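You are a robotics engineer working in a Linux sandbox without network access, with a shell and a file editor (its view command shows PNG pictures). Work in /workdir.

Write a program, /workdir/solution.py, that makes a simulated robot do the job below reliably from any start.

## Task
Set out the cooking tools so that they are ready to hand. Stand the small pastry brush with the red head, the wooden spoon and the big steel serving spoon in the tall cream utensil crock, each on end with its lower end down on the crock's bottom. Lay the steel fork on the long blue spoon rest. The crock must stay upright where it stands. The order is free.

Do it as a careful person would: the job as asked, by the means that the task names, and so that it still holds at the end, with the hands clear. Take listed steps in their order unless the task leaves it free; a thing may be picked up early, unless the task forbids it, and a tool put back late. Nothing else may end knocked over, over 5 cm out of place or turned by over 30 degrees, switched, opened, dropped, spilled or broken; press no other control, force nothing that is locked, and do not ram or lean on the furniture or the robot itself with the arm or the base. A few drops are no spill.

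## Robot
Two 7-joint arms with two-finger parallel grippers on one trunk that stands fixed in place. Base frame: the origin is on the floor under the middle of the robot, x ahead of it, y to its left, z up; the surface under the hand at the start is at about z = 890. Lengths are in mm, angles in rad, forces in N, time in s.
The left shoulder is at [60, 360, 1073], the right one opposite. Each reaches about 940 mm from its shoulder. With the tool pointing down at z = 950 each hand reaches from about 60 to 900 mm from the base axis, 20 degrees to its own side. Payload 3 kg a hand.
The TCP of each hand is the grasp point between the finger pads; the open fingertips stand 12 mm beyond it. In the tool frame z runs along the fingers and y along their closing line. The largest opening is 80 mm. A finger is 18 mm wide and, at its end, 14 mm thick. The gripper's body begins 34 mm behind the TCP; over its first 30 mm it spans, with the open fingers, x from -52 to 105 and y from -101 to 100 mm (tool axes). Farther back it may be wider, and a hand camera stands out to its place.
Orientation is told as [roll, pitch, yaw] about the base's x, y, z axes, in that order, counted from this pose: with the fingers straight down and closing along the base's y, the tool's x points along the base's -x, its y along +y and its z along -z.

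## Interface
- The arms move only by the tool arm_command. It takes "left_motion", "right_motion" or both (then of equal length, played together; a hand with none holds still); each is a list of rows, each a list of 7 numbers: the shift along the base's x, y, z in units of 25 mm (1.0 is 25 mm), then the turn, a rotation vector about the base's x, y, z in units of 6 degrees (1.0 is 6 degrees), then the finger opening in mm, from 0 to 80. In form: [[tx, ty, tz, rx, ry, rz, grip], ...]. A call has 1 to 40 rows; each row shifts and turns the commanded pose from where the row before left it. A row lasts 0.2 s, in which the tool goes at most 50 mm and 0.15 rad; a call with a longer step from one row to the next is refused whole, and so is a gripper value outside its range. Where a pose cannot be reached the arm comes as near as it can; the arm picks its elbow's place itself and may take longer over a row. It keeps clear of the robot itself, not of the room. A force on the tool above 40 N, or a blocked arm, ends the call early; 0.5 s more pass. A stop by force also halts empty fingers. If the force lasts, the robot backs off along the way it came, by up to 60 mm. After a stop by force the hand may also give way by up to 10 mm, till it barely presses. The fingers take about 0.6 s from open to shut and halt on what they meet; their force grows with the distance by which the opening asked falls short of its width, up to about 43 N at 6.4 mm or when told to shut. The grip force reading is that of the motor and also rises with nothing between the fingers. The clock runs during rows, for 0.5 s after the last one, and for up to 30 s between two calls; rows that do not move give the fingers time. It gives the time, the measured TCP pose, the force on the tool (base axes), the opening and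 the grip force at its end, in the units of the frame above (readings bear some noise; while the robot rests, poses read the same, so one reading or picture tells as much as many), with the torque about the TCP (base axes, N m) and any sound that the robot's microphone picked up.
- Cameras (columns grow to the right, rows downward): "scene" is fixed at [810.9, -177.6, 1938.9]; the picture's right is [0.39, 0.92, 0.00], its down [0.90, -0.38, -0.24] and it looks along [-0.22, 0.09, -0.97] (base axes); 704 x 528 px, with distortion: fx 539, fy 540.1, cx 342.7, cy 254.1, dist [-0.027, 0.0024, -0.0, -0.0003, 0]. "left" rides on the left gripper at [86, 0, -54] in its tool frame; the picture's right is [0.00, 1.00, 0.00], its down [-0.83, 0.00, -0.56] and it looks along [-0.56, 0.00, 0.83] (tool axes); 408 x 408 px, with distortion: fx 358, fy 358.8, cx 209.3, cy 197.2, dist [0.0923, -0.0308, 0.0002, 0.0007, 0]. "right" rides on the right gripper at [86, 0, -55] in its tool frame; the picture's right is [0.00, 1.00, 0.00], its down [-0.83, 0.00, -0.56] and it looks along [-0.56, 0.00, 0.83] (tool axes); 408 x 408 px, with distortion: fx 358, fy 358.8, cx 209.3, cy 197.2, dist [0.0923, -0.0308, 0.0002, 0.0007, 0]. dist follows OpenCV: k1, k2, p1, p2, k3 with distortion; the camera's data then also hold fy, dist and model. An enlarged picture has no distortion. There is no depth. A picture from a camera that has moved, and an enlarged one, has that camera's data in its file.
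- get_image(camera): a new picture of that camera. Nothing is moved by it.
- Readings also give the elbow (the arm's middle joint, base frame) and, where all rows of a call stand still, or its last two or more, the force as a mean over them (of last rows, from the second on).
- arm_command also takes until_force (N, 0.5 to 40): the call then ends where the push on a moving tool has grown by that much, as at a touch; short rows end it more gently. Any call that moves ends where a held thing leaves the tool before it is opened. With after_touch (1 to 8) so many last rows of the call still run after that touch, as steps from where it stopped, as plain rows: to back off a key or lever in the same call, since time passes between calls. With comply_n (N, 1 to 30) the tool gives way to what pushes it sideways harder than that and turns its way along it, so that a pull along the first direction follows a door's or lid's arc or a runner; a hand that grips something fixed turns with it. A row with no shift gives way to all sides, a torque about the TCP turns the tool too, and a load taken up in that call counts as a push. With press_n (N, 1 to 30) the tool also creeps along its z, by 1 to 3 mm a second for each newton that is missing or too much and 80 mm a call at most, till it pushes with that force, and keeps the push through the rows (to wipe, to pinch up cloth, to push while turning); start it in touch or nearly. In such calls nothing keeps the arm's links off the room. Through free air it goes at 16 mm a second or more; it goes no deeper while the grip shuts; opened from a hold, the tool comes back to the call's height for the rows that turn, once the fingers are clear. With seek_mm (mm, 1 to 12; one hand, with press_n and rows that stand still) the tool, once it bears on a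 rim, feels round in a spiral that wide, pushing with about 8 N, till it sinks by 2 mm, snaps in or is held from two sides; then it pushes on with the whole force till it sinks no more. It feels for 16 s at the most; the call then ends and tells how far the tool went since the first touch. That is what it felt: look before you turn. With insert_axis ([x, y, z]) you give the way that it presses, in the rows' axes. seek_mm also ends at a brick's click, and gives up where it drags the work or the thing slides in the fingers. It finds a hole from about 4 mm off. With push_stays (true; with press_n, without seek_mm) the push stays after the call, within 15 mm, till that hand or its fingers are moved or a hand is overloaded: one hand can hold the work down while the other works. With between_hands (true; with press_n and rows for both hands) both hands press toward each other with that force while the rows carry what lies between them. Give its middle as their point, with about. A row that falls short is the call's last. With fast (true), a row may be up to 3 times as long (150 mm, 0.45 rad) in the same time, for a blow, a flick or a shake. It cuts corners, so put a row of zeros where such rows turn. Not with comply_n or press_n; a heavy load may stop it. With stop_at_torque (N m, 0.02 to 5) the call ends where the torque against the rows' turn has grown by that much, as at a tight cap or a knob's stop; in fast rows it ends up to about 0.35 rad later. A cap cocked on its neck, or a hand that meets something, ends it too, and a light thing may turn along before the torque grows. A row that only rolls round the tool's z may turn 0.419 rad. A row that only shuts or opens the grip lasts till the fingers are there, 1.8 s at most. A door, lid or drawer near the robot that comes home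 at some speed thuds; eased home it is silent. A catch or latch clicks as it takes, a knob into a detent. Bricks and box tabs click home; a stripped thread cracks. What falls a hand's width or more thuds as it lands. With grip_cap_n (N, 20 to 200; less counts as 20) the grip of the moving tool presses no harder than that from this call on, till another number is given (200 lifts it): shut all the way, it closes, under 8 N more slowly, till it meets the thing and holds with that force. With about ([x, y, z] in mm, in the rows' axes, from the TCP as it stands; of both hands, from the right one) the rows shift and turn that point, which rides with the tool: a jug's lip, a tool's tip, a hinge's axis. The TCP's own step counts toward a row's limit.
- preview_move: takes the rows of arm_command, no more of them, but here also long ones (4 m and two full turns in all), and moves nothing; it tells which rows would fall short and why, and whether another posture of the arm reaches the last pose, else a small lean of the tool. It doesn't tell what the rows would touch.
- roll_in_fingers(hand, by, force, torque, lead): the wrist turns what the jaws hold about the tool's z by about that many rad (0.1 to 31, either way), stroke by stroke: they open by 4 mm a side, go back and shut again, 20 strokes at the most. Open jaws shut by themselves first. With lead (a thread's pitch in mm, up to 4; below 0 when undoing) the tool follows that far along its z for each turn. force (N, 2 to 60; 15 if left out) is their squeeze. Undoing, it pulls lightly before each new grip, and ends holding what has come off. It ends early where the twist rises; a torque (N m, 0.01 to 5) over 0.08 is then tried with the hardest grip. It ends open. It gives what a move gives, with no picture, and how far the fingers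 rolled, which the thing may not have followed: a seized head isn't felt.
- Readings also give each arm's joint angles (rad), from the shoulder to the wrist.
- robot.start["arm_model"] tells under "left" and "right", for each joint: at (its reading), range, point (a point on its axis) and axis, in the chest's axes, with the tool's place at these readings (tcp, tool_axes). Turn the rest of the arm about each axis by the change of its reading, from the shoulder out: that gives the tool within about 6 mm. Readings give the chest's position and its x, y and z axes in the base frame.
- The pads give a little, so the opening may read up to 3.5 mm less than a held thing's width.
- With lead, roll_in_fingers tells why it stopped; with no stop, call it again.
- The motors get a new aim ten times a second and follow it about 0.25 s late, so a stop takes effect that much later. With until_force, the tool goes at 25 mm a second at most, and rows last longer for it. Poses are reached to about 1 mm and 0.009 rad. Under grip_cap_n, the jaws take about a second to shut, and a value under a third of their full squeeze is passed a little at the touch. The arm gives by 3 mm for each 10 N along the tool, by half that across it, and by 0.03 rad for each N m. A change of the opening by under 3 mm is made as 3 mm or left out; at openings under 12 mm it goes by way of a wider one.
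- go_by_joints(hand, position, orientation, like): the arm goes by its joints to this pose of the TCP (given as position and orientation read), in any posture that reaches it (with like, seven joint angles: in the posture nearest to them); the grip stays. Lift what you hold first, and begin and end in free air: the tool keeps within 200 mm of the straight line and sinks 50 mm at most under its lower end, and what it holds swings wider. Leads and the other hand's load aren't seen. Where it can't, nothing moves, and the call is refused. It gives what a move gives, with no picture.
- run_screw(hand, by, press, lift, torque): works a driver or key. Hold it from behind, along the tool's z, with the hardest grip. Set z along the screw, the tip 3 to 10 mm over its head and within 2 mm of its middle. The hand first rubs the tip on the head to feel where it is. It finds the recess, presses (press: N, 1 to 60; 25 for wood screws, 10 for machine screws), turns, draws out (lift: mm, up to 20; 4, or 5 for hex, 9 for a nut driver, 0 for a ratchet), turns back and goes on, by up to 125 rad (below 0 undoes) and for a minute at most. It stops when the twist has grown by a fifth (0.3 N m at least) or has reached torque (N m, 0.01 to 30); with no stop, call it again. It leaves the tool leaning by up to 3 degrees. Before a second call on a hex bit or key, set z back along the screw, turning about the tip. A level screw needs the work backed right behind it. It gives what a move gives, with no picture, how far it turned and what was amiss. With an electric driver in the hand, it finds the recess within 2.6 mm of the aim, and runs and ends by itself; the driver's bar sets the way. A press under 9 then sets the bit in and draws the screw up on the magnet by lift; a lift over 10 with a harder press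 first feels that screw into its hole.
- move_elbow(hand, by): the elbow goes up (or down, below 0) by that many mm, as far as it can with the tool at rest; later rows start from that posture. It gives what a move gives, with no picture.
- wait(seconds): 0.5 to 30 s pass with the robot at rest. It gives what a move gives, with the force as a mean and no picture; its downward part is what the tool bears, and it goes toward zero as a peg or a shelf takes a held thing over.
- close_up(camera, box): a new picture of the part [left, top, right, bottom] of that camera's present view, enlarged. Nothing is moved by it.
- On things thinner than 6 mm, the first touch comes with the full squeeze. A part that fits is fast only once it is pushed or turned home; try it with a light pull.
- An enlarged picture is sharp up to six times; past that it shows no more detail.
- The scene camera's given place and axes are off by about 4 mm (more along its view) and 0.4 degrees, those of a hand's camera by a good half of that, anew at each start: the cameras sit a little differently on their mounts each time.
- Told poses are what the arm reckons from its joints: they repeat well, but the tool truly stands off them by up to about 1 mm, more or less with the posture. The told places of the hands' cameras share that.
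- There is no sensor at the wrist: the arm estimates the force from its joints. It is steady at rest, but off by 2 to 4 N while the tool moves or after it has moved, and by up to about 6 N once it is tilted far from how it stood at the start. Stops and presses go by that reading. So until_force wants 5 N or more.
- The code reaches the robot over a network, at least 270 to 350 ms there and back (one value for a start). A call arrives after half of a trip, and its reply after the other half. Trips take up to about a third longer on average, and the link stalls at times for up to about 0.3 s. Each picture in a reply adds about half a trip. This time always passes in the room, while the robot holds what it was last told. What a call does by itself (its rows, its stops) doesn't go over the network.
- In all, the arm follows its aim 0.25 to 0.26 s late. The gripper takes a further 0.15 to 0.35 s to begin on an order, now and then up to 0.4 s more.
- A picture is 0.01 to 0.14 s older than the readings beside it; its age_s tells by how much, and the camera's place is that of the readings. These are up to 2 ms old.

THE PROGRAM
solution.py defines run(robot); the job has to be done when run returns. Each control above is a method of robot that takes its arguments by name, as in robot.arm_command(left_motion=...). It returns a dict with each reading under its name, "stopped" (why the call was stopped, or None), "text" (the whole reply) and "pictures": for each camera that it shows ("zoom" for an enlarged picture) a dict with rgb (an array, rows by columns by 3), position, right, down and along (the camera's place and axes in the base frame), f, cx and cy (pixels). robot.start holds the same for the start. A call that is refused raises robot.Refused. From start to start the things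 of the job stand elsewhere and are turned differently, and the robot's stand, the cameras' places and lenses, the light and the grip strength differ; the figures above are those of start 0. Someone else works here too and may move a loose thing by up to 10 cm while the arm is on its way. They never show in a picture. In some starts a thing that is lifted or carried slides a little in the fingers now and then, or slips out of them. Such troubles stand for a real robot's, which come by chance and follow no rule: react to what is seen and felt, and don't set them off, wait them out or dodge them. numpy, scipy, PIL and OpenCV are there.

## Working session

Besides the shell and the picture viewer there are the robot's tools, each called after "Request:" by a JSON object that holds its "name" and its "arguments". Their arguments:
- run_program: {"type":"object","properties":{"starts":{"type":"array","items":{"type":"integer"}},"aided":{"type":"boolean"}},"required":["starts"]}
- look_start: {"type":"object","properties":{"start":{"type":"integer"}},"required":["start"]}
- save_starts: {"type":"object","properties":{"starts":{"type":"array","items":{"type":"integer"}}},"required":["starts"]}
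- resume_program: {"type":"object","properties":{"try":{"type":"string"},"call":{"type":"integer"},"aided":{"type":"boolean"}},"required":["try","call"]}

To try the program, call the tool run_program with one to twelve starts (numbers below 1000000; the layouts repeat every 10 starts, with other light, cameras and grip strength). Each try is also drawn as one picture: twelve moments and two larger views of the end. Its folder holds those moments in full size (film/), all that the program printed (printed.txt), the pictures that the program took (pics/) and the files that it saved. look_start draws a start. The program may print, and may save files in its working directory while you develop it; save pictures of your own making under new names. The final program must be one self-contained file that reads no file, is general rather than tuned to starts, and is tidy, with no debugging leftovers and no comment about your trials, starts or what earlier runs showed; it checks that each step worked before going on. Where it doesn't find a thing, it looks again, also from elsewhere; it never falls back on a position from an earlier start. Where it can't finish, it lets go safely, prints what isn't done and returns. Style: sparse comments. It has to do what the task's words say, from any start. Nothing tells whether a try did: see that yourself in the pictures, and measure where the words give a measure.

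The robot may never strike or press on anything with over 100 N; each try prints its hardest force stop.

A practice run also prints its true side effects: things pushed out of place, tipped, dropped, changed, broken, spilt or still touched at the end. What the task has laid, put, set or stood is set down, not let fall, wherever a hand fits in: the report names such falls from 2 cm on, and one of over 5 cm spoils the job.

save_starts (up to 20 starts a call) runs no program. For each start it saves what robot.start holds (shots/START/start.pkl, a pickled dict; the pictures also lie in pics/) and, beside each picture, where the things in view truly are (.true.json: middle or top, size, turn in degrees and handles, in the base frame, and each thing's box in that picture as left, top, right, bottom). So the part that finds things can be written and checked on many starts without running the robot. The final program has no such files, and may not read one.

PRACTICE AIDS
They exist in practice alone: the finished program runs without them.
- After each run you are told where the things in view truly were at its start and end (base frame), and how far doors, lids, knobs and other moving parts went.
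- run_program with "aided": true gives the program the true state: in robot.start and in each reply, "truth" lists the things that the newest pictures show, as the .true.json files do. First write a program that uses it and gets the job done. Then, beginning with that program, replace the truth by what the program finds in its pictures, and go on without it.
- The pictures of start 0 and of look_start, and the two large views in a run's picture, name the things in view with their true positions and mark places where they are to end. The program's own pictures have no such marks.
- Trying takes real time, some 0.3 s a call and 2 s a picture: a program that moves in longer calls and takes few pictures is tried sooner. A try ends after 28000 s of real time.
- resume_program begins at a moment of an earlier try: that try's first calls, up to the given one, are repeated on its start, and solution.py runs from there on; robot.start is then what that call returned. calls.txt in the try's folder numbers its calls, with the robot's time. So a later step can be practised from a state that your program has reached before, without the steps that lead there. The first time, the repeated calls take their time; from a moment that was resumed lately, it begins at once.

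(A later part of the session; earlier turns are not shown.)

```bash
cd /workdir && wc -l dev/*.py && cat dev/build.sh && cat dev/head.py && cat dev/vision.py
```

```text
    28 dev/base.py
    24 dev/e1.py
    49 dev/e2.py
    24 dev/e3.py
     4 dev/ed.py
    50 dev/fit.py
    68 dev/head.py
    55 dev/inject.py
   625 dev/job.py
    59 dev/kin.py
    16 dev/load.py
    52 dev/logger.py
    24 dev/m1.py
    28 dev/m2.py
   142 dev/motion.py
    25 dev/scores.py
     7 dev/sheet.py
    15 dev/sum.py
    12 dev/t1.py
    32 dev/t10.py
    13 dev/t11.py
    26 dev/t12.py
     9 dev/t13.py
    13 dev/t14.py
    45 dev/t15.py
    15 dev/t16.py
    22 dev/t17.py
    13 dev/t18.py
    18 dev/t19.py
    25 dev/t2.py
    13 dev/t20.py
    22 dev/t21.py
    13 dev/t3.py
    10 dev/t4.py
    13 dev/t5.py
    32 dev/t6.py
    17 dev/t7.py
    17 dev/t8.py
    35 dev/t9.py
   297 dev/vision.py
  2007 total
#!/bin/bash
cd /workdir
if [ "$1" = dev ]; then cat dev/head.py dev/vision.py <(echo) dev/kin.py <(echo) dev/motion.py dev/job.py dev/logger.py > solution.py
else cat dev/head.py dev/vision.py <(echo) dev/kin.py <(echo) dev/motion.py dev/job.py | grep -v '^ *LOG(' > solution.py; fi
python3 -m py_compile solution.py && wc -l solution.py
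"""Stand three cooking tools in the utensil crock and lay the fork on the spoon rest."""
from itertools import product
from types import SimpleNamespace

import cv2
import numpy as np
from scipy.spatial.transform import Rotation as Rot

COUNTER = 890.
CROCK_HEIGHT, CROCK_FLOOR, CROCK_OUTER, CROCK_INNER = 162., 10., 62.5, 55.
UP = np.array([0., 0., 1.])
DOWNWARD = np.diag([-1., 1., -1.])
BRUSH, WOODEN, SERVING, FORK = 'pastry brush', 'wooden spoon', 'serving spoon', 'fork'
REST, CROCK = 'spoon rest', 'crock'

# Outlines: distance from the handle's end, half width, height of the edge when lying (mm).
OUTLINES = {
    BRUSH: [(0, 1.5, 7), (2, 5.5, 7), (6, 8.6, 7), (12, 8.9, 7), (60, 7.9, 6), (90, 8.1, 6), (110, 9, 6),
            (149, 12.8, 6), (150.5, 17.3, 6), (153.5, 18.5, 6), (207.5, 17.7, 5), (208.5, 1, 5)],
    WOODEN: [(0, 1.4, 6), (1.5, 4.6, 6), (6, 6.4, 6), (120, 5.9, 6), (160, 5.5, 6.5), (188, 5.5, 7), (195.5, 6, 8), (200, 11, 9),
             (208, 17, 10), (220, 21.8, 11), (232, 23.7, 12), (242, 24, 12), (254, 22.5, 12),
             (266.5, 17.8, 12), (275, 11.5, 13), (279, 5.4, 13)],
    SERVING: [(0, 1.4, 3), (2, 5.6, 3), (7, 8.8, 3), (30, 8.5, 3), (60, 7.6, 5), (100, 5.95, 11), (140, 4.5, 17),
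              (160, 3.95, 19), (173, 3.8, 20), (184, 4.8, 19.5), (189, 6.5, 19), (193, 15, 18.5), (202, 22.5, 18), (212, 27.2, 18),
              (227, 29, 18), (242, 26, 18.5), (255, 20.3, 19), (264, 13.3, 19), (269, 5, 19)],
    FORK: [(0, 1, 1.5), (2, 4.1, 1.5), (6, 5.4, 1.5), (40, 4.7, 3), (70, 3.9, 6.5), (100, 2.3, 10), (112, 2.3, 10.5),
           (120, 4.6, 10), (128, 8, 8), (136, 10.7, 5), (148, 12.4, 2), (160, 12.2, 1), (172, 11.7, 5),
           (184, 11.1, 12), (196, 10.7, 21)],
    REST: [(0, 4.4, 18), (2.5, 11.5, 18), (10, 19.3, 18), (21.5, 23.2, 18.5), (88.5, 23.8, 18), (100, 31.4, 16.5),
           (114.5, 38.4, 16), (130, 42.5, 15), (145, 44, 15), (160.5, 41.9, 15.5), (175.5, 35.6, 17.5),
           (187, 25.5, 19), (196, 9.3, 19)],
}
# The plane in which a steel thing's heights are mirrored when it lies face down, at its two ends.
FACE_DOWN = {SERVING: (21.5, 21.5), FORK: (3, 22.5)}
HALF_THICKNESS = {BRUSH: ((0, 208), (5, 5)), WOODEN: ((0, 279), (5.6, 5.6)), SERVING: ((0, 185, 225, 269), (1.5, 1.5, 7, 2))}
COLOURS = {BRUSH: [(20, 145, 'wood'), (156, 204, 'red')], WOODEN: [(8, 270, 'wood')],
           SERVING: [(8, 260, 'plain')], FORK: [(8, 190, 'plain')], REST: [(10, 185, 'blue')]}


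def turn(axis, degrees):
    return Rot.from_rotvec(np.radians(degrees) * np.asarray(axis, float)).as_matrix()


def unit(v):
    return v / np.linalg.norm(v, axis=-1, keepdims=True)


def level(degrees):
    return np.array([np.cos(np.radians(degrees)), np.sin(np.radians(degrees)), 0.])


def heading(v):
    return float(np.degrees(np.arctan2(v[1], v[0])))


def wrap(degrees):
    return (degrees + 180) % 360 - 180


def frame(first, second):
    first = unit(first)
    second = unit(second - first * (second @ first))
    return np.stack([first, second, np.cross(first, second)], 1)


def grid(*axes):
    return np.array(list(product(*axes)), float)


class Shape:
    """Edge and colour samples of a thing in its own frame: x toward the head, z up, origin mid-length."""

    def __init__(self, name, face_down=False):
        self.name, self.table = name, np.array(OUTLINES[name], float)
        self.length = self.table[-1, 0]
        if face_down:
            self.table[:, 2] = np.interp(self.table[:, 0], [0, self.length], FACE_DOWN[name]) - self.table[:, 2]
        side = self.table - [self.length / 2, 0, 0]
        lines = [side, side * [1, -1, 1]]
        if name == FORK:
            lines += [side[-5:] * [1, k, 1] for k in (-.78, -.4, -.18, .18, .4, .78)]
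        zigzag = np.outer([1, 1, -1, -1] * 3, [0, 14 * (name == REST), 0])
        self.patches = [(colour, self.spine(np.linspace(a, b, 12)) + zigzag) for a, b, colour in COLOURS[name]]
        beyond = [side[i] * [1, k, 1] + [d, 0, 0] for i, d in ((2, -18), (2, -30), (-1, 12), (-1, 24)) for k in (-1, 1)]
        beside = [self.spine(s) + [0, k * (self.half_width(s) + 10), 0] for s in (30, 60, 100) for k in (-1, 1)]
        self.blanks = np.array(beyond + beside)
        points, tangents, weights = [], [], []
        for i, line in enumerate(lines):
            run = np.r_[0, np.cumsum(np.linalg.norm(np.diff(line, axis=0), axis=1))]
            at = np.arange(0, run[-1], 2.5)
            even = np.stack([np.interp(at, run, c) for c in line.T], 1)
            points.append((even[1:] + even[:-1]) / 2)
            tangents.append(unit(np.diff(even, axis=0)))
            weights.append(np.full(len(at) - 1, 1. if i < 2 else .4))
        self.points, self.tangents, self.weights = map(np.concatenate, (points, tangents, weights))
        self.slanted = np.abs(self.tangents[:, 1]) > .3

    def spine(self, s):
        s = np.asarray(s, float)
        return np.stack([s - self.length / 2, 0 * s, np.interp(s, self.table[:, 0], self.table[:, 2])], -1)

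    def half_width(self, s):
        return np.interp(s, self.table[:, 0], self.table[:, 1])


def crock_shape(eye=None):
    """The crock's rim, and its wall's silhouette as seen from eye (told from the middle of its base)."""
    ring = np.array([level(a) for a in np.arange(0, 360, 2.5)])
    bead, around = ring * (CROCK_OUTER - 2.8) + UP * (CROCK_HEIGHT - 3), np.cross(UP, ring)
    out = ring if eye is None else unit(np.cross(around, eye - bead))
    parts = [(bead + 2.7 * out, around, np.ones(len(ring))), (bead - 2.7 * out, around, np.ones(len(ring)))]
    if eye is not None:
        near = ((eye - bead) * ring).sum(1) > 20
        parts[0][2][near], parts[1][2][~near] = .3, .3
        parts.append((ring[near] * 59.6, around[near], np.full(near.sum(), .6)))
        spread = np.degrees(np.arccos(min(1, 60.3 / np.hypot(*eye[:2]))))
        for k in (-1, 1) if spread > 20 else ():
            wall = level(heading(eye) + k * spread) * 60.3 + np.outer(np.arange(15, 140, 5), UP)
            parts.append((wall, np.tile(UP, (len(wall), 1)), np.full(len(wall), .6)))
    points, tangents, weights = map(np.concatenate, zip(*parts))
    return SimpleNamespace(name=CROCK, points=points, tangents=tangents, weights=weights, blanks=np.zeros((0, 3)),
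                           patches=[('pale', bead[::8] + UP * 2)])


SHAPES = {CROCK: crock_shape(), **{name: Shape(name) for name in (REST, BRUSH, WOODEN, SERVING, FORK)}}


def project(camera, points):
    d = np.asarray(points, float) - camera['position']
    depth = np.maximum(d @ camera['along'], 1.)
    x, y = d @ camera['right'] / depth, d @ camera['down'] / depth
    if camera.get('dist') is not None:
        k1, k2, p1, p2, k3 = camera['dist']
        r = np.minimum(x * x + y * y, 1.5)
        gain = 1 + r * (k1 + r * (k2 + r * k3))
        x, y = x * gain + 2 * p1 * x * y + p2 * (r + 2 * x * x), y * gain + p1 * (r + 2 * y * y) + 2 * p2 * x * y
    return np.stack([camera['cx'] + camera['f'] * x, camera['cy'] + camera.get('fy', camera['f']) * y], -1)


def sample(image, uv, mode=cv2.INTER_LINEAR):
    flat = uv.reshape(-1, 2).astype(np.float32)
    grid = np.pad(flat, ((0, -len(flat) % 1024), (0, 0))).reshape(-1, 1024, 2)
    out = cv2.remap(image, grid, None, mode).reshape(len(grid) * 1024, -1)[:len(flat)]
    return out.reshape(uv.shape[:-1] + image.shape[2:])


def log_channels(rgb):
    log = np.log(cv2.GaussianBlur(rgb.astype(np.float32), (0, 0), .6) + 12)
    return log.mean(2), log[..., 0] - log[..., 2], log[..., 0] - log[..., 1]


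def mirror_column(picture):
    """The column about which the fingers at the picture's bottom are symmetric."""
    light = cv2.GaussianBlur(log_channels(picture['rgb'])[0], (0, 0), .8)[-88:]
    gx, gy = cv2.Sobel(light, -1, 1, 0), cv2.Sobel(light, -1, 0, 1)
    edge = (gx + 1j * gy) ** 2 / (gx * gx + gy * gy + .15)
    k, doubled = np.arange(1, 120), 2 * int(picture['cx']) + np.arange(-50, 51)
    return doubled[np.argmax([(edge[:, c // 2 + k] * edge[:, c - c // 2 - k]).real.mean() for c in doubled])] / 2


def pivot_in_hand(picture, p, R, grasp):
    """By how many degrees the held thing has swung between the pads, from how wide its handle looks."""
    shape, rows = grasp.shape, np.arange(4, 300, 4.)
    slopes = [cv2.Sobel(cv2.GaussianBlur(c, (1, 0), 0, sigmaY=4), -1, 1, 0) for c in log_channels(picture['rgb'])]
    strength = (slopes[0] ** 2 + 2.25 * (slopes[1] ** 2 + slopes[2] ** 2)) ** .25
    strength /= np.percentile(strength[:300, 140:280], 90) + 1e-6
    s = grasp.s + np.sign(grasp.end - grasp.s) * np.arange(0, abs(grasp.end - grasp.s), 3.)
    sides = shape.spine(s) - grasp.point + np.array([np.outer(k * shape.half_width(s), [0, 1, 0]) for k in (-1, 1)])
    holds = grid(range(-30, 31, 2), range(-9, 10, 3), (-3, 0, 3))
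    moved = (sides + (holds[:, 1:2] * [1, 0, 0] + holds[:, 2:] * UP)[:, None, None]) @ turn([0, -1, 0], holds[:, :1])[:, None]
    uv = project(picture, p + (moved + grasp.point - grasp.p) @ grasp.R @ R.T)
    half = np.array([np.interp(-rows, -side[..., 1].mean(0), np.ptp(side[..., 0], axis=0) / 2) for side in uv])
    doubt = ((holds / [120, 40, 30]) ** 2).sum(1)

    def scores(lines, which):
        middle = (lines[:, :1] + lines[:, 1:] * (rows / 150 - 1))[:, None]
        total = 0
        for k, (beyond, weight) in product((-1, 1), ((0, .5), (3, -.3))):
            u = middle + k * (half[which] + beyond)
            total = total + weight * sample(strength, np.stack(np.broadcast_arrays(u, rows), -1)).mean(-1)
        return total - doubt[which]
    lines = grid(picture['cx'] + np.arange(-22, 23), range(-10, 11))
    line = lines[scores(lines, ~holds[:, 1:].any(1)).max(1).argmax()]
    return holds[scores(line + grid(*[np.linspace(-1, 1, 5)] * 2), slice(None)).max(0).argmax(), 0]


class View:
    """A picture as edge directions and colour classes."""

    def __init__(self, camera, rgb, seen):
        self.camera = camera
        self.seen = cv2.erode(seen.astype(np.float32), np.ones((5, 5)), borderValue=0)
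        channels = log_channels(rgb)
        self.edges = self.edge_field(*channels, seen)
        self.colours = self.colour_classes(*channels, seen)

    def edge_field(self, light, warm, rosy, seen):
        xx = yy = xy = 0
        for channel in (light, 1.5 * cv2.GaussianBlur(warm, (0, 0), .8), 1.5 * cv2.GaussianBlur(rosy, (0, 0), .8)):
            gx, gy = cv2.Scharr(channel, -1, 1, 0), cv2.Scharr(channel, -1, 0, 1)
            xx, yy, xy = xx + gx * gx, yy + gy * gy, xy + gx * gy
        tensor = cv2.GaussianBlur(np.dstack([yy - xx, -2 * xy, xx + yy]), (0, 0), .7)
        grain = np.median(tensor[..., 2][seen]) if seen.any() else 1.
        return tensor[..., :2] / (tensor[..., 2:] + 1.5 * grain + 1e-6) * self.seen[..., None]

    def colour_classes(self, light, warm, rosy, seen):
        light, warm, rosy = (cv2.GaussianBlur(c, (0, 0), 1.2) for c in (light, warm, rosy))
        grey = seen & (np.abs(warm - .15) < .3)
        if grey.any():
            light, warm, rosy = (c - np.median(c[grey]) for c in (light, warm, rosy))

        def above(value, limit, soft=.08):
            return np.clip((value - limit) / soft + .5, 0, 1)
        classes = dict(wood=above(warm, .3) * above(warm - 1.6 * rosy, .05), blue=above(-warm, .6),
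                       red=above(rosy, .35) * above(rosy - .75 * warm, 0), pale=above(light, .05, .3) * above(.35, abs(warm)))
        classes['plain'] = above(.25, warm) * above(.2, rosy) * (1 - classes['blue'])
        return {name: (value * self.seen).astype(np.float32) for name, value in classes.items()}

    def agreement(self, uv, direction):
        edge, t = sample(self.edges, uv), unit(direction)
        return edge[..., 0] * (t[..., 0] ** 2 - t[..., 1] ** 2) + edge[..., 1] * 2 * t[..., 0] * t[..., 1]

    def standing(self, name, end, crock, ahead, side):
        """The best fit of a tool that stands on the crock's bottom and leans on its rim toward ahead."""
        shape, aside = SHAPES[name], np.cross(UP, ahead)
        s = np.abs(end - np.linspace(.38, .99, 30) * shape.length)
        own = frame(shape.spine(abs(end - 170)) - shape.spine(end), UP)
        spine = (shape.spine(s) - shape.spine(end)) @ own

        def poses(fits):
            back, foot_side, rim_side, roll = fits.T[..., None]
            foot = crock + UP * CROCK_FLOOR + back * ahead + foot_side * aside
            rim = crock + UP * CROCK_HEIGHT + np.sqrt(np.maximum(CROCK_INNER ** 2 - rim_side ** 2, 0)) * ahead + rim_side * aside
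            axis = unit(rim - foot)
            face = unit(np.cross(aside, axis))
            face = face * np.cos(roll) + np.cross(axis, face) * np.sin(roll)
            return foot, np.stack([axis, face, np.cross(axis, face)], 2)

        def scores(fits):
            foot, R = poses(fits)
            middle = foot[:, None] + spine @ R.transpose(0, 2, 1)
            across = unit(np.cross(R[..., 0], foot - self.camera['position']))
            flat = (across * R[..., 2]).sum(1, keepdims=True) ** 2
            half = np.sqrt(flat * shape.half_width(s) ** 2 + (1 - flat) * np.interp(s, *HALF_THICKNESS[name]) ** 2)
            uv = project(self.camera, np.stack([middle + k * half[..., None] * across[:, None] for k in (-1, 1)], 1))
            agree = self.agreement(uv, np.gradient(uv, axis=2))
            colour = sum(sample(self.colours[c], uv.mean(1)) * (s > a - 8) * (s < b + 8) for a, b, c in COLOURS[name])
            return ((agree.min(1) * .7 + agree.max(1) * .3) * np.minimum(1, .2 + colour)).mean(1)
        fits = grid((-45, -30, -15), side * .6 + np.arange(-28, 29, 4), side + np.arange(-30, 31, 2), np.radians(range(-90, 91, 30)))
        for step in (1, .5):
            fits = fits[np.argsort(-scores(fits))[:12]]
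            fits = (fits[:, None] + grid(*[(-1, 0, 1)] * 4) * [5, 2, 1, .26] * step).reshape(-1, 4)
        score = scores(fits)
        foot, R = (v[score.argmax()] for v in poses(fits))
        return SimpleNamespace(score=score.max(), p=foot - R @ own.T @ shape.spine(end), R=R @ own.T)


class TopView(View):
    """Pictures from one viewpoint, redrawn as from straight above, for finding what lies or stands on the counter."""
    BINS, SCALE = 16, .8

    def __init__(self, pictures, low, high, height):
        eye = np.asarray(pictures[0]['position'], float)
        camera = dict(position=eye, right=np.array([0., 1, 0]), down=np.array([1., 0, 0]), along=-UP,
                      f=(eye[2] - height) / self.SCALE, cx=(eye[1] - low[1]) / self.SCALE, cy=(eye[0] - low[0]) / self.SCALE)
        x, y = np.mgrid[low[0]:high[0]:self.SCALE, low[1]:high[1]:self.SCALE]
        ground = np.stack([x, y, np.full_like(x, height)], -1)
        rgb, seen = np.zeros(x.shape + (3,), np.uint8), np.zeros(x.shape, bool)
        for picture in pictures:
            uv = project(picture, ground).astype(np.float32)
            free = picture.get('free', np.ones(picture['rgb'].shape[:2], np.uint8))
            inside = cv2.remap(cv2.erode(free, np.ones((3, 3)), borderValue=0), uv, None, cv2.INTER_NEAREST) > 0
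            rgb[inside] = cv2.remap(picture['rgb'], uv, None, cv2.INTER_CUBIC)[inside]
            seen |= inside
        super().__init__(camera, rgb, seen)
        self.responses = None

    def evidence(self, points, tangents, p, R):
        """Edge agreement and visibility of each outline sample, for poses p (n, 3) and R (n, 3, 3)."""
        points = p[:, None] + points @ R.transpose(0, 2, 1)
        uv = project(self.camera, points)
        return self.agreement(uv, project(self.camera, points + tangents @ R.transpose(0, 2, 1)) - uv), sample(self.seen, uv)

    def colour_match(self, shape, p, R):
        matches = []
        for colour, points in shape.patches:
            uv = project(self.camera, p + points @ R.T)
            matches.append((sample(self.colours[colour], uv).sum() + .5) / (sample(self.seen, uv).sum() + 1))
        return min(matches)

    def line_responses(self):
        if self.responses is None:
            small = cv2.resize(self.edges, None, fx=self.SCALE / 1.25, fy=self.SCALE / 1.25, interpolation=cv2.INTER_AREA)
            v, u = np.mgrid[-7:8, -7:8]
            self.responses = []
            for a in np.arange(self.BINS) * np.pi / self.BINS:
                along, across = u * np.cos(a) + v * np.sin(a), v * np.cos(a) - u * np.sin(a)
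                kernel = np.exp(-.5 * (along / 3.5) ** 2 - .5 * (across / .55) ** 2)
                line = cv2.filter2D(small @ np.float32([np.cos(2 * a), np.sin(2 * a)]), -1, kernel / kernel.sum())
                self.responses.append(cv2.dilate(line, cv2.getStructuringElement(cv2.MORPH_ELLIPSE, (5, 5))))
        return self.responses

    def candidates(self, shape, base, low, high, count=16, step=3.):
        """The likeliest (x, y, yaw) of a thing that lies at height base, its middle between low and high."""
        pad = 60
        x, y = np.mgrid[low[0] - pad * step:high[0] + pad * step:step, low[1] - pad * step:high[1] + pad * step:step]
        rows, columns = x.shape[0] - 2 * pad, x.shape[1] - 2 * pad
        grids, layers = {}, {}

        def shifted(kind, point):
            z = 6 * round(point[2] / 6)
            if z not in grids:
                grids[z] = project(self.camera, np.stack([x, y, np.full_like(x, base + z)], -1)).astype(np.float32)
            if (kind, z) not in layers:
                image, zoom = (self.colours[kind], 1) if kind in self.colours else (self.line_responses()[kind], self.SCALE / 1.25)
                layers[kind, z] = cv2.remap(image, (grids[z] + .5) * zoom - .5, None, cv2.INTER_LINEAR)
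            i, j = pad + round(point[0] / step), pad + round(point[1] / step)
            return layers[kind, z][i:i + rows, j:j + columns]
        strong = np.flatnonzero(shape.weights == 1)[::3]
        found = []
        for yaw in [0] if shape.name == CROCK else range(0, 360, 3):
            R = turn(UP, yaw)
            score = np.zeros((rows, columns), np.float32)
            for point, t in zip(shape.points[strong] @ R.T, shape.tangents[strong] @ R.T):
                score += shifted(round(np.arctan2(t[0], t[1]) / np.pi * self.BINS) % self.BINS, point)
            score /= len(strong)
            for point in shape.blanks @ R.T:
                score -= shifted(round((90 - yaw) / 180 * self.BINS) % self.BINS, point) * (.5 / len(shape.blanks))
            for colour, points in shape.patches:
                score += sum(shifted(colour, point) for point in points[::2] @ R.T) * (.6 / len(points) / len(shape.patches))
            for _ in range(count if shape.name == CROCK else 5):
                i, j = np.unravel_index(score.argmax(), score.shape)
                found.append((float(score[i, j]), low[0] + i * step, low[1] + j * step, yaw))
                score[max(i - 7, 0):i + 8, max(j - 7, 0):j + 8] = -9
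        kept = []
        for _, *pose in sorted(found, reverse=True):
            if all(np.hypot(pose[0] - k[0], pose[1] - k[1]) > 18 or abs(wrap(pose[2] - k[2])) > 10 for k in kept):
                kept.append(pose)
                if len(kept) == count:
                    break
        return kept

    def refine(self, shape, p, yaw):
        stages = (8, 4, 3, 4), (2, .8, .6, 2), (.6, .3, .2, 1)
        if shape.name == CROCK:
            shape, stages = crock_shape(self.camera['position'] - p), ((18, 18, 0, 12), (1.2, 1.2, 0, 3))
        weights = shape.weights / shape.weights.sum()
        for along, across, angle, n in stages:
            k = np.arange(-n, n + 1) / n
            moves = grid(k * along, k * across, np.unique(k * angle))
            ps, yaws = p + moves[:, :1] * level(yaw) + moves[:, 1:2] * level(yaw + 90), yaw + moves[:, 2]
            agree, seen = self.evidence(shape.points, shape.tangents, ps, turn(UP, yaws[:, None]))
            i = (agree @ weights).argmax()
            p, yaw = ps[i], float(yaws[i])
        R, share = turn(UP, yaw), seen[i] @ weights
        fit = agree[i] @ weights / max(share, .25)
        score = fit * min(1, share / .7)
        if shape.name != CROCK:
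            straight = self.evidence(shape.points, shape.tangents * [1, 0, 0] + [1e-6, 0, 0], p[None], R[None])[0][0]
            score += .5 * np.clip((agree[i] - straight)[shape.slanted].mean(), -.4, .3) - .15
        score *= min(1, .2 + self.colour_match(shape, p, R))
        return SimpleNamespace(shape=shape, p=p, yaw=wrap(yaw), fit=fit, score=score)

    def find(self, shape, base, low, high):
        return [self.refine(shape, np.array([x, y, base]), yaw) for x, y, yaw in self.candidates(shape, base, low, high)]
```

```bash
cd /workdir && cat dev/kin.py dev/motion.py
```

```text
class Chain:
    """Kinematics of one arm, for many postures at once."""
    def __init__(self, model, start):
        origin, axes = np.array(start['chest position']), np.array(start['chest axes'])
        self.at = np.array(model['at'])
        self.low, self.high = np.array(model['range']).T
        self.points = origin + np.array(model['point']) @ axes
        self.axes = np.array(model['axis']) @ axes
        self.axes /= np.linalg.norm(self.axes, axis=1, keepdims=True)
        self.tcp = origin + np.array(model['tcp']) @ axes
        self.tool = Rot.from_matrix((np.array(model['tool_axes']) @ axes).T).as_matrix()
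        self.cross = [np.cross(np.eye(3), a) for a in self.axes]

    def forward(self, q):
        q = np.atleast_2d(q)
        R, t = np.tile(np.eye(3), (len(q), 1, 1)), np.zeros((len(q), 3))
        points, axes = [], []
        for i, K in enumerate(self.cross):
            points.append(R @ self.points[i] + t)
            axes.append(R @ self.axes[i])
            a = (q[:, i] - self.at[i])[:, None, None]
            R = R @ (np.eye(3) + np.sin(a) * K + (1 - np.cos(a)) * (K @ K))
            t = points[-1] - R @ self.points[i]
        return R @ self.tcp + t, R @ self.tool, np.stack(points, 1), np.stack(axes, 1)

    def seed(self, p, R):
        q = np.tile([0, .3, 0, 1.7, 0, 1.1, 0], (len(p), 1))
        d = p - 200 * R[:, :, 2] - self.points[0]
        q[:, 0] = np.arctan2(d[:, 1], d[:, 0]) * self.axes[0, 2]
        _, Rq, _, axes = self.forward(q)
        w = Rot.from_matrix(Rq.transpose(0, 2, 1) @ R).as_quat()
        twist = 2 * np.arctan2(w[:, 2], w[:, 3]) * np.sum(axes[:, 6] * Rq[:, :, 2], 1)
        middle = (self.low[6] + self.high[6]) / 2
        q[:, 6] = (twist - middle + np.pi) % (2 * np.pi) - np.pi + middle
        return q

    def solve(self, p, R, q=None, steps=60, margin=.12):
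        p, R = np.reshape(p, (-1, 3)), np.reshape(R, (-1, 3, 3))
        q = self.seed(p, R) if q is None else np.array(np.broadcast_to(q, (len(p), 7)))
        low, high = self.low + margin, self.high - margin
        low[3] = max(low[3], .62)
        q = np.clip(q, low, high)
        for i in range(steps + 1):
            pq, Rq, points, axes = self.forward(q)
            e = np.hstack([(p - pq) / 300, Rot.from_matrix(R @ Rq.transpose(0, 2, 1)).as_rotvec()])
            if i == steps:
                return q, np.linalg.norm(e, axis=1) < .004
            J = np.concatenate([np.cross(axes, pq[:, None] - points) / 300, axes], 2).transpose(0, 2, 1)
            pull = np.clip(low + .4 - q, 0, None) - np.clip(q - high + .4, 0, None)
            pull[:, 2] -= .15 * q[:, 2]
            pull *= .3 * (i < steps - 10)
            free = np.ones_like(q)
            for _ in range(2):
                Jf = J * free[:, None]
                rest = e - (Jf @ pull[..., None])[..., 0]
                dq = (Jf.transpose(0, 2, 1) @ np.linalg.solve(Jf @ Jf.transpose(0, 2, 1) + .002 * np.eye(6), rest[..., None]))[..., 0] + pull * free
                free = free * ~(((q <= low) & (dq < 0)) | ((q >= high) & (dq > 0)))
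            dq *= np.minimum(1, .3 / (np.abs(dq).max(1, keepdims=True) + 1e-9))
            q = np.clip(q + dq, low, high)

# The hand as spheres (x, y, z, radius) in the tool frame.
HAND = np.array(
    [(k * x, y, z, 0) for z, x in ((-35, 17), (-60, 22), (-85, 26), (-104, 28)) for k in (-1, 1)
     for y in np.linspace(-101, 101, 13)]
    + [(x, y, z, 0) for x in (-52, -30) for y in (-18, 0, 18) for z in (-45, -83)]
    + [(x, y, z, 0) for x, z in ((75, -62), (85, -55), (94, -49), (110, -70), (90, -84), (52, -77)) for y in (-13, 13)]
    + [(0, 0, z, 52) for z in (-145, -185, -225)] + [(0, y, -125, 28) for y in (-65, 65)], float)
CAMERA_AT, CAMERA_ALONG, FINGER_DISTANCE = np.array([86., 0, -54]), np.array([-.56, 0, .83]), 90.


class Setback(Exception):
    """A step did not work out; the thing is looked for and tried again."""


def fingers(opening):
    return np.array([(i * x, k * (opening / 2 + y), z, 0) for i in (-1, 1) for k in (-1, 1)
                     for x, y, z in ((9, 0, 12), (9, 14, 12), (9, 14, -7), (11, 27, -25))], float)


def placed(spheres, p, R):
    """Spheres of a body at poses p (n, 3) and R (n, 3, 3), as (n, spheres, 4)."""
    p, R = np.reshape(p, (-1, 3)), np.reshape(R, (-1, 3, 3))
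    centres = p[:, None] + spheres[:, :3] @ R.transpose(0, 2, 1)
    return np.concatenate([centres, np.broadcast_to(spheres[:, 3:], centres.shape[:2] + (1,))], 2)


def gap(spheres, others):
    if not len(others):
        return np.full(len(spheres), 999.)
    a, b = spheres[..., :3], others[:, :3]
    squared = (a * a).sum(-1)[..., None] + (b * b).sum(-1) - 2 * a @ b.T
    return (np.sqrt(np.maximum(squared, 0)) - spheres[..., 3:] - others[:, 3]).min((1, 2))


def body(shape):
    s = np.linspace(0, shape.length, 22)
    width = shape.half_width(s)
    radius = np.minimum(width, 8)
    return np.vstack([np.c_[shape.spine(s) + np.outer(k * (width - radius), [0, 1, 0]), radius] for k in (-1, 0, 1)])


class Arm:
    def __init__(self, robot, side, readings):
        self.robot, self.side, self.readings = robot, side, readings
        self.sign = 1 if side == 'left' else -1
        self.chain = Chain(robot.start['arm_model'][side], robot.start)
        self.shoulder = self.chain.points[0]
        self.rest_posture = self.chain.solve(self.shoulder + [280, 290 * self.sign, 150], turn(UP, 45 * self.sign) @ DOWNWARD)[0][0]
        self.opening, self.grasp, self.origin, self.camera_shift = 80., None, None, 0.
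        self.aim = self.pose()

    def pose(self):
        angles = self.readings[self.side + '_orientation']
        return np.array(self.readings[self.side + '_position']), Rot.from_euler('xyz', angles).as_matrix() @ DOWNWARD

    def joints(self):
        return np.array(self.readings[self.side + '_joint angles'])

    def width(self):
        return self.readings[self.side + '_grip_width']

    def links(self, q):
        _, _, points, axes = self.chain.forward(q)
        shoulder, elbow, wrist = points[:, 0], points[:, 3], points[:, 4]
        centres = [shoulder + (elbow - shoulder) * k for k in (0, .5, 1)] + [elbow + (wrist - elbow) * k for k in (.25, .5, .75)]
        centres += [wrist + axes[:, 5] * k for k in (-65, 0, 65)] + [points[:, 6]]
        return np.concatenate([np.stack(centres, 1), np.full((len(points), len(centres), 1), 68.)], 2)

    def rows(self, poses, step):
        rows, (p0, R0) = [], self.aim
        for p, R in poses:
            shift, spin = p - p0, np.degrees(Rot.from_matrix(R @ R0.T).as_rotvec())
            n = int(max(1, np.ceil(np.linalg.norm(shift) / step), np.ceil(np.linalg.norm(spin) / min(7, step / 2.5))))
            rows += [[*(shift / n / 25).tolist(), *(spin / n / 6).tolist(), self.opening]] * n
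            p0, R0 = p, R
        return rows

    def glide(self, *poses, step=25., touch=None):
        """Go straight through the poses; False if the hand was stopped or fell short."""
        rows = self.rows(poses, step)
        options = {'until_force': touch} if touch else {}
        for i in range(0, len(rows), 40):
            reply = self.robot.arm_command(**{self.side + '_motion': rows[i:i + 40]}, **options)
            self.readings.update(reply)
            if reply['stopped']:
                self.aim = self.pose()
                return False
        arrived = np.linalg.norm(self.pose()[0] - poses[-1][0]) < 4
        self.aim = poses[-1] if arrived else self.pose()
        return arrived

    def shift(self, by, **options):
        return self.glide((self.aim[0] + by, self.aim[1]), **options)

    def grip(self, opening):
        self.opening = float(opening)
        self.readings.update(self.robot.arm_command(**{self.side + '_motion': [[0] * 6 + [self.opening]] * 3}))

    def swing(self, q):
        """Go to a posture by the joints, or through the same poses where the robot refuses that."""
        start = self.joints()
        poses = list(zip(*self.chain.forward(np.linspace(start, q, int(np.abs(q - start).max() / .1) + 2)[1:])[:2]))
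        p, R = poses[-1]
        angles = Rot.from_matrix(R @ DOWNWARD).as_euler('xyz')
        try:
            reply = self.robot.go_by_joints(hand=self.side, position=p.tolist(), orientation=angles.tolist(), like=q.tolist())
        except self.robot.Refused:
            return self.glide(*poses)
        self.readings.update(reply)
        self.aim = self.pose() if reply['stopped'] else (p, R)
        return not reply['stopped']

    def holds(self):
        return self.grasp is not None and self.width() > 1.5

    def calibrate(self):
        """Find how far the camera truly sits to the side, from where it sees the fingers."""
        self.grip(14)
        picture = self.picture()
        self.camera_shift += (picture['cx'] - mirror_column(picture)) * FINGER_DISTANCE / picture['f']
        LOG('camera shift', self.side, self.camera_shift)
        self.grip(80)

    def picture(self):
        """A picture from the hand's camera, with the fingers and what they hold marked as not free."""
        picture = dict(self.robot.get_image(camera=self.side)['pictures'][self.side])
        picture['position'] = picture['position'] + np.asarray(picture['right']) * self.camera_shift
        picture['free'] = np.ones(picture['rgb'].shape[:2], np.uint8)
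        p, R = self.pose()
        tips = fingers(self.width())[:, :3] * [1.15, 1, 1.1]
        parts = [tips[tips[:, 1] * k > 0] for k in (-1, 1)]
        if self.grasp:
            shape = self.grasp.shape
            s = np.linspace(0, shape.length, 22)
            sides = np.stack([shape.spine(s) + np.outer(k * (shape.half_width(s) + 1.5), [0, 1, 0]) for k in (-1, 1)], 1)
            parts += [(sides[i:i + 2].reshape(-1, 3) - self.grasp.p) @ self.grasp.R for i in range(len(s) - 1)]
        for part in parts:
            points = p + part @ R.T
            if ((points - picture['position']) @ picture['along']).min() > 15:
                cv2.fillConvexPoly(picture['free'], cv2.convexHull(project(picture, points).astype(np.int32)), 0)
        return picture
```

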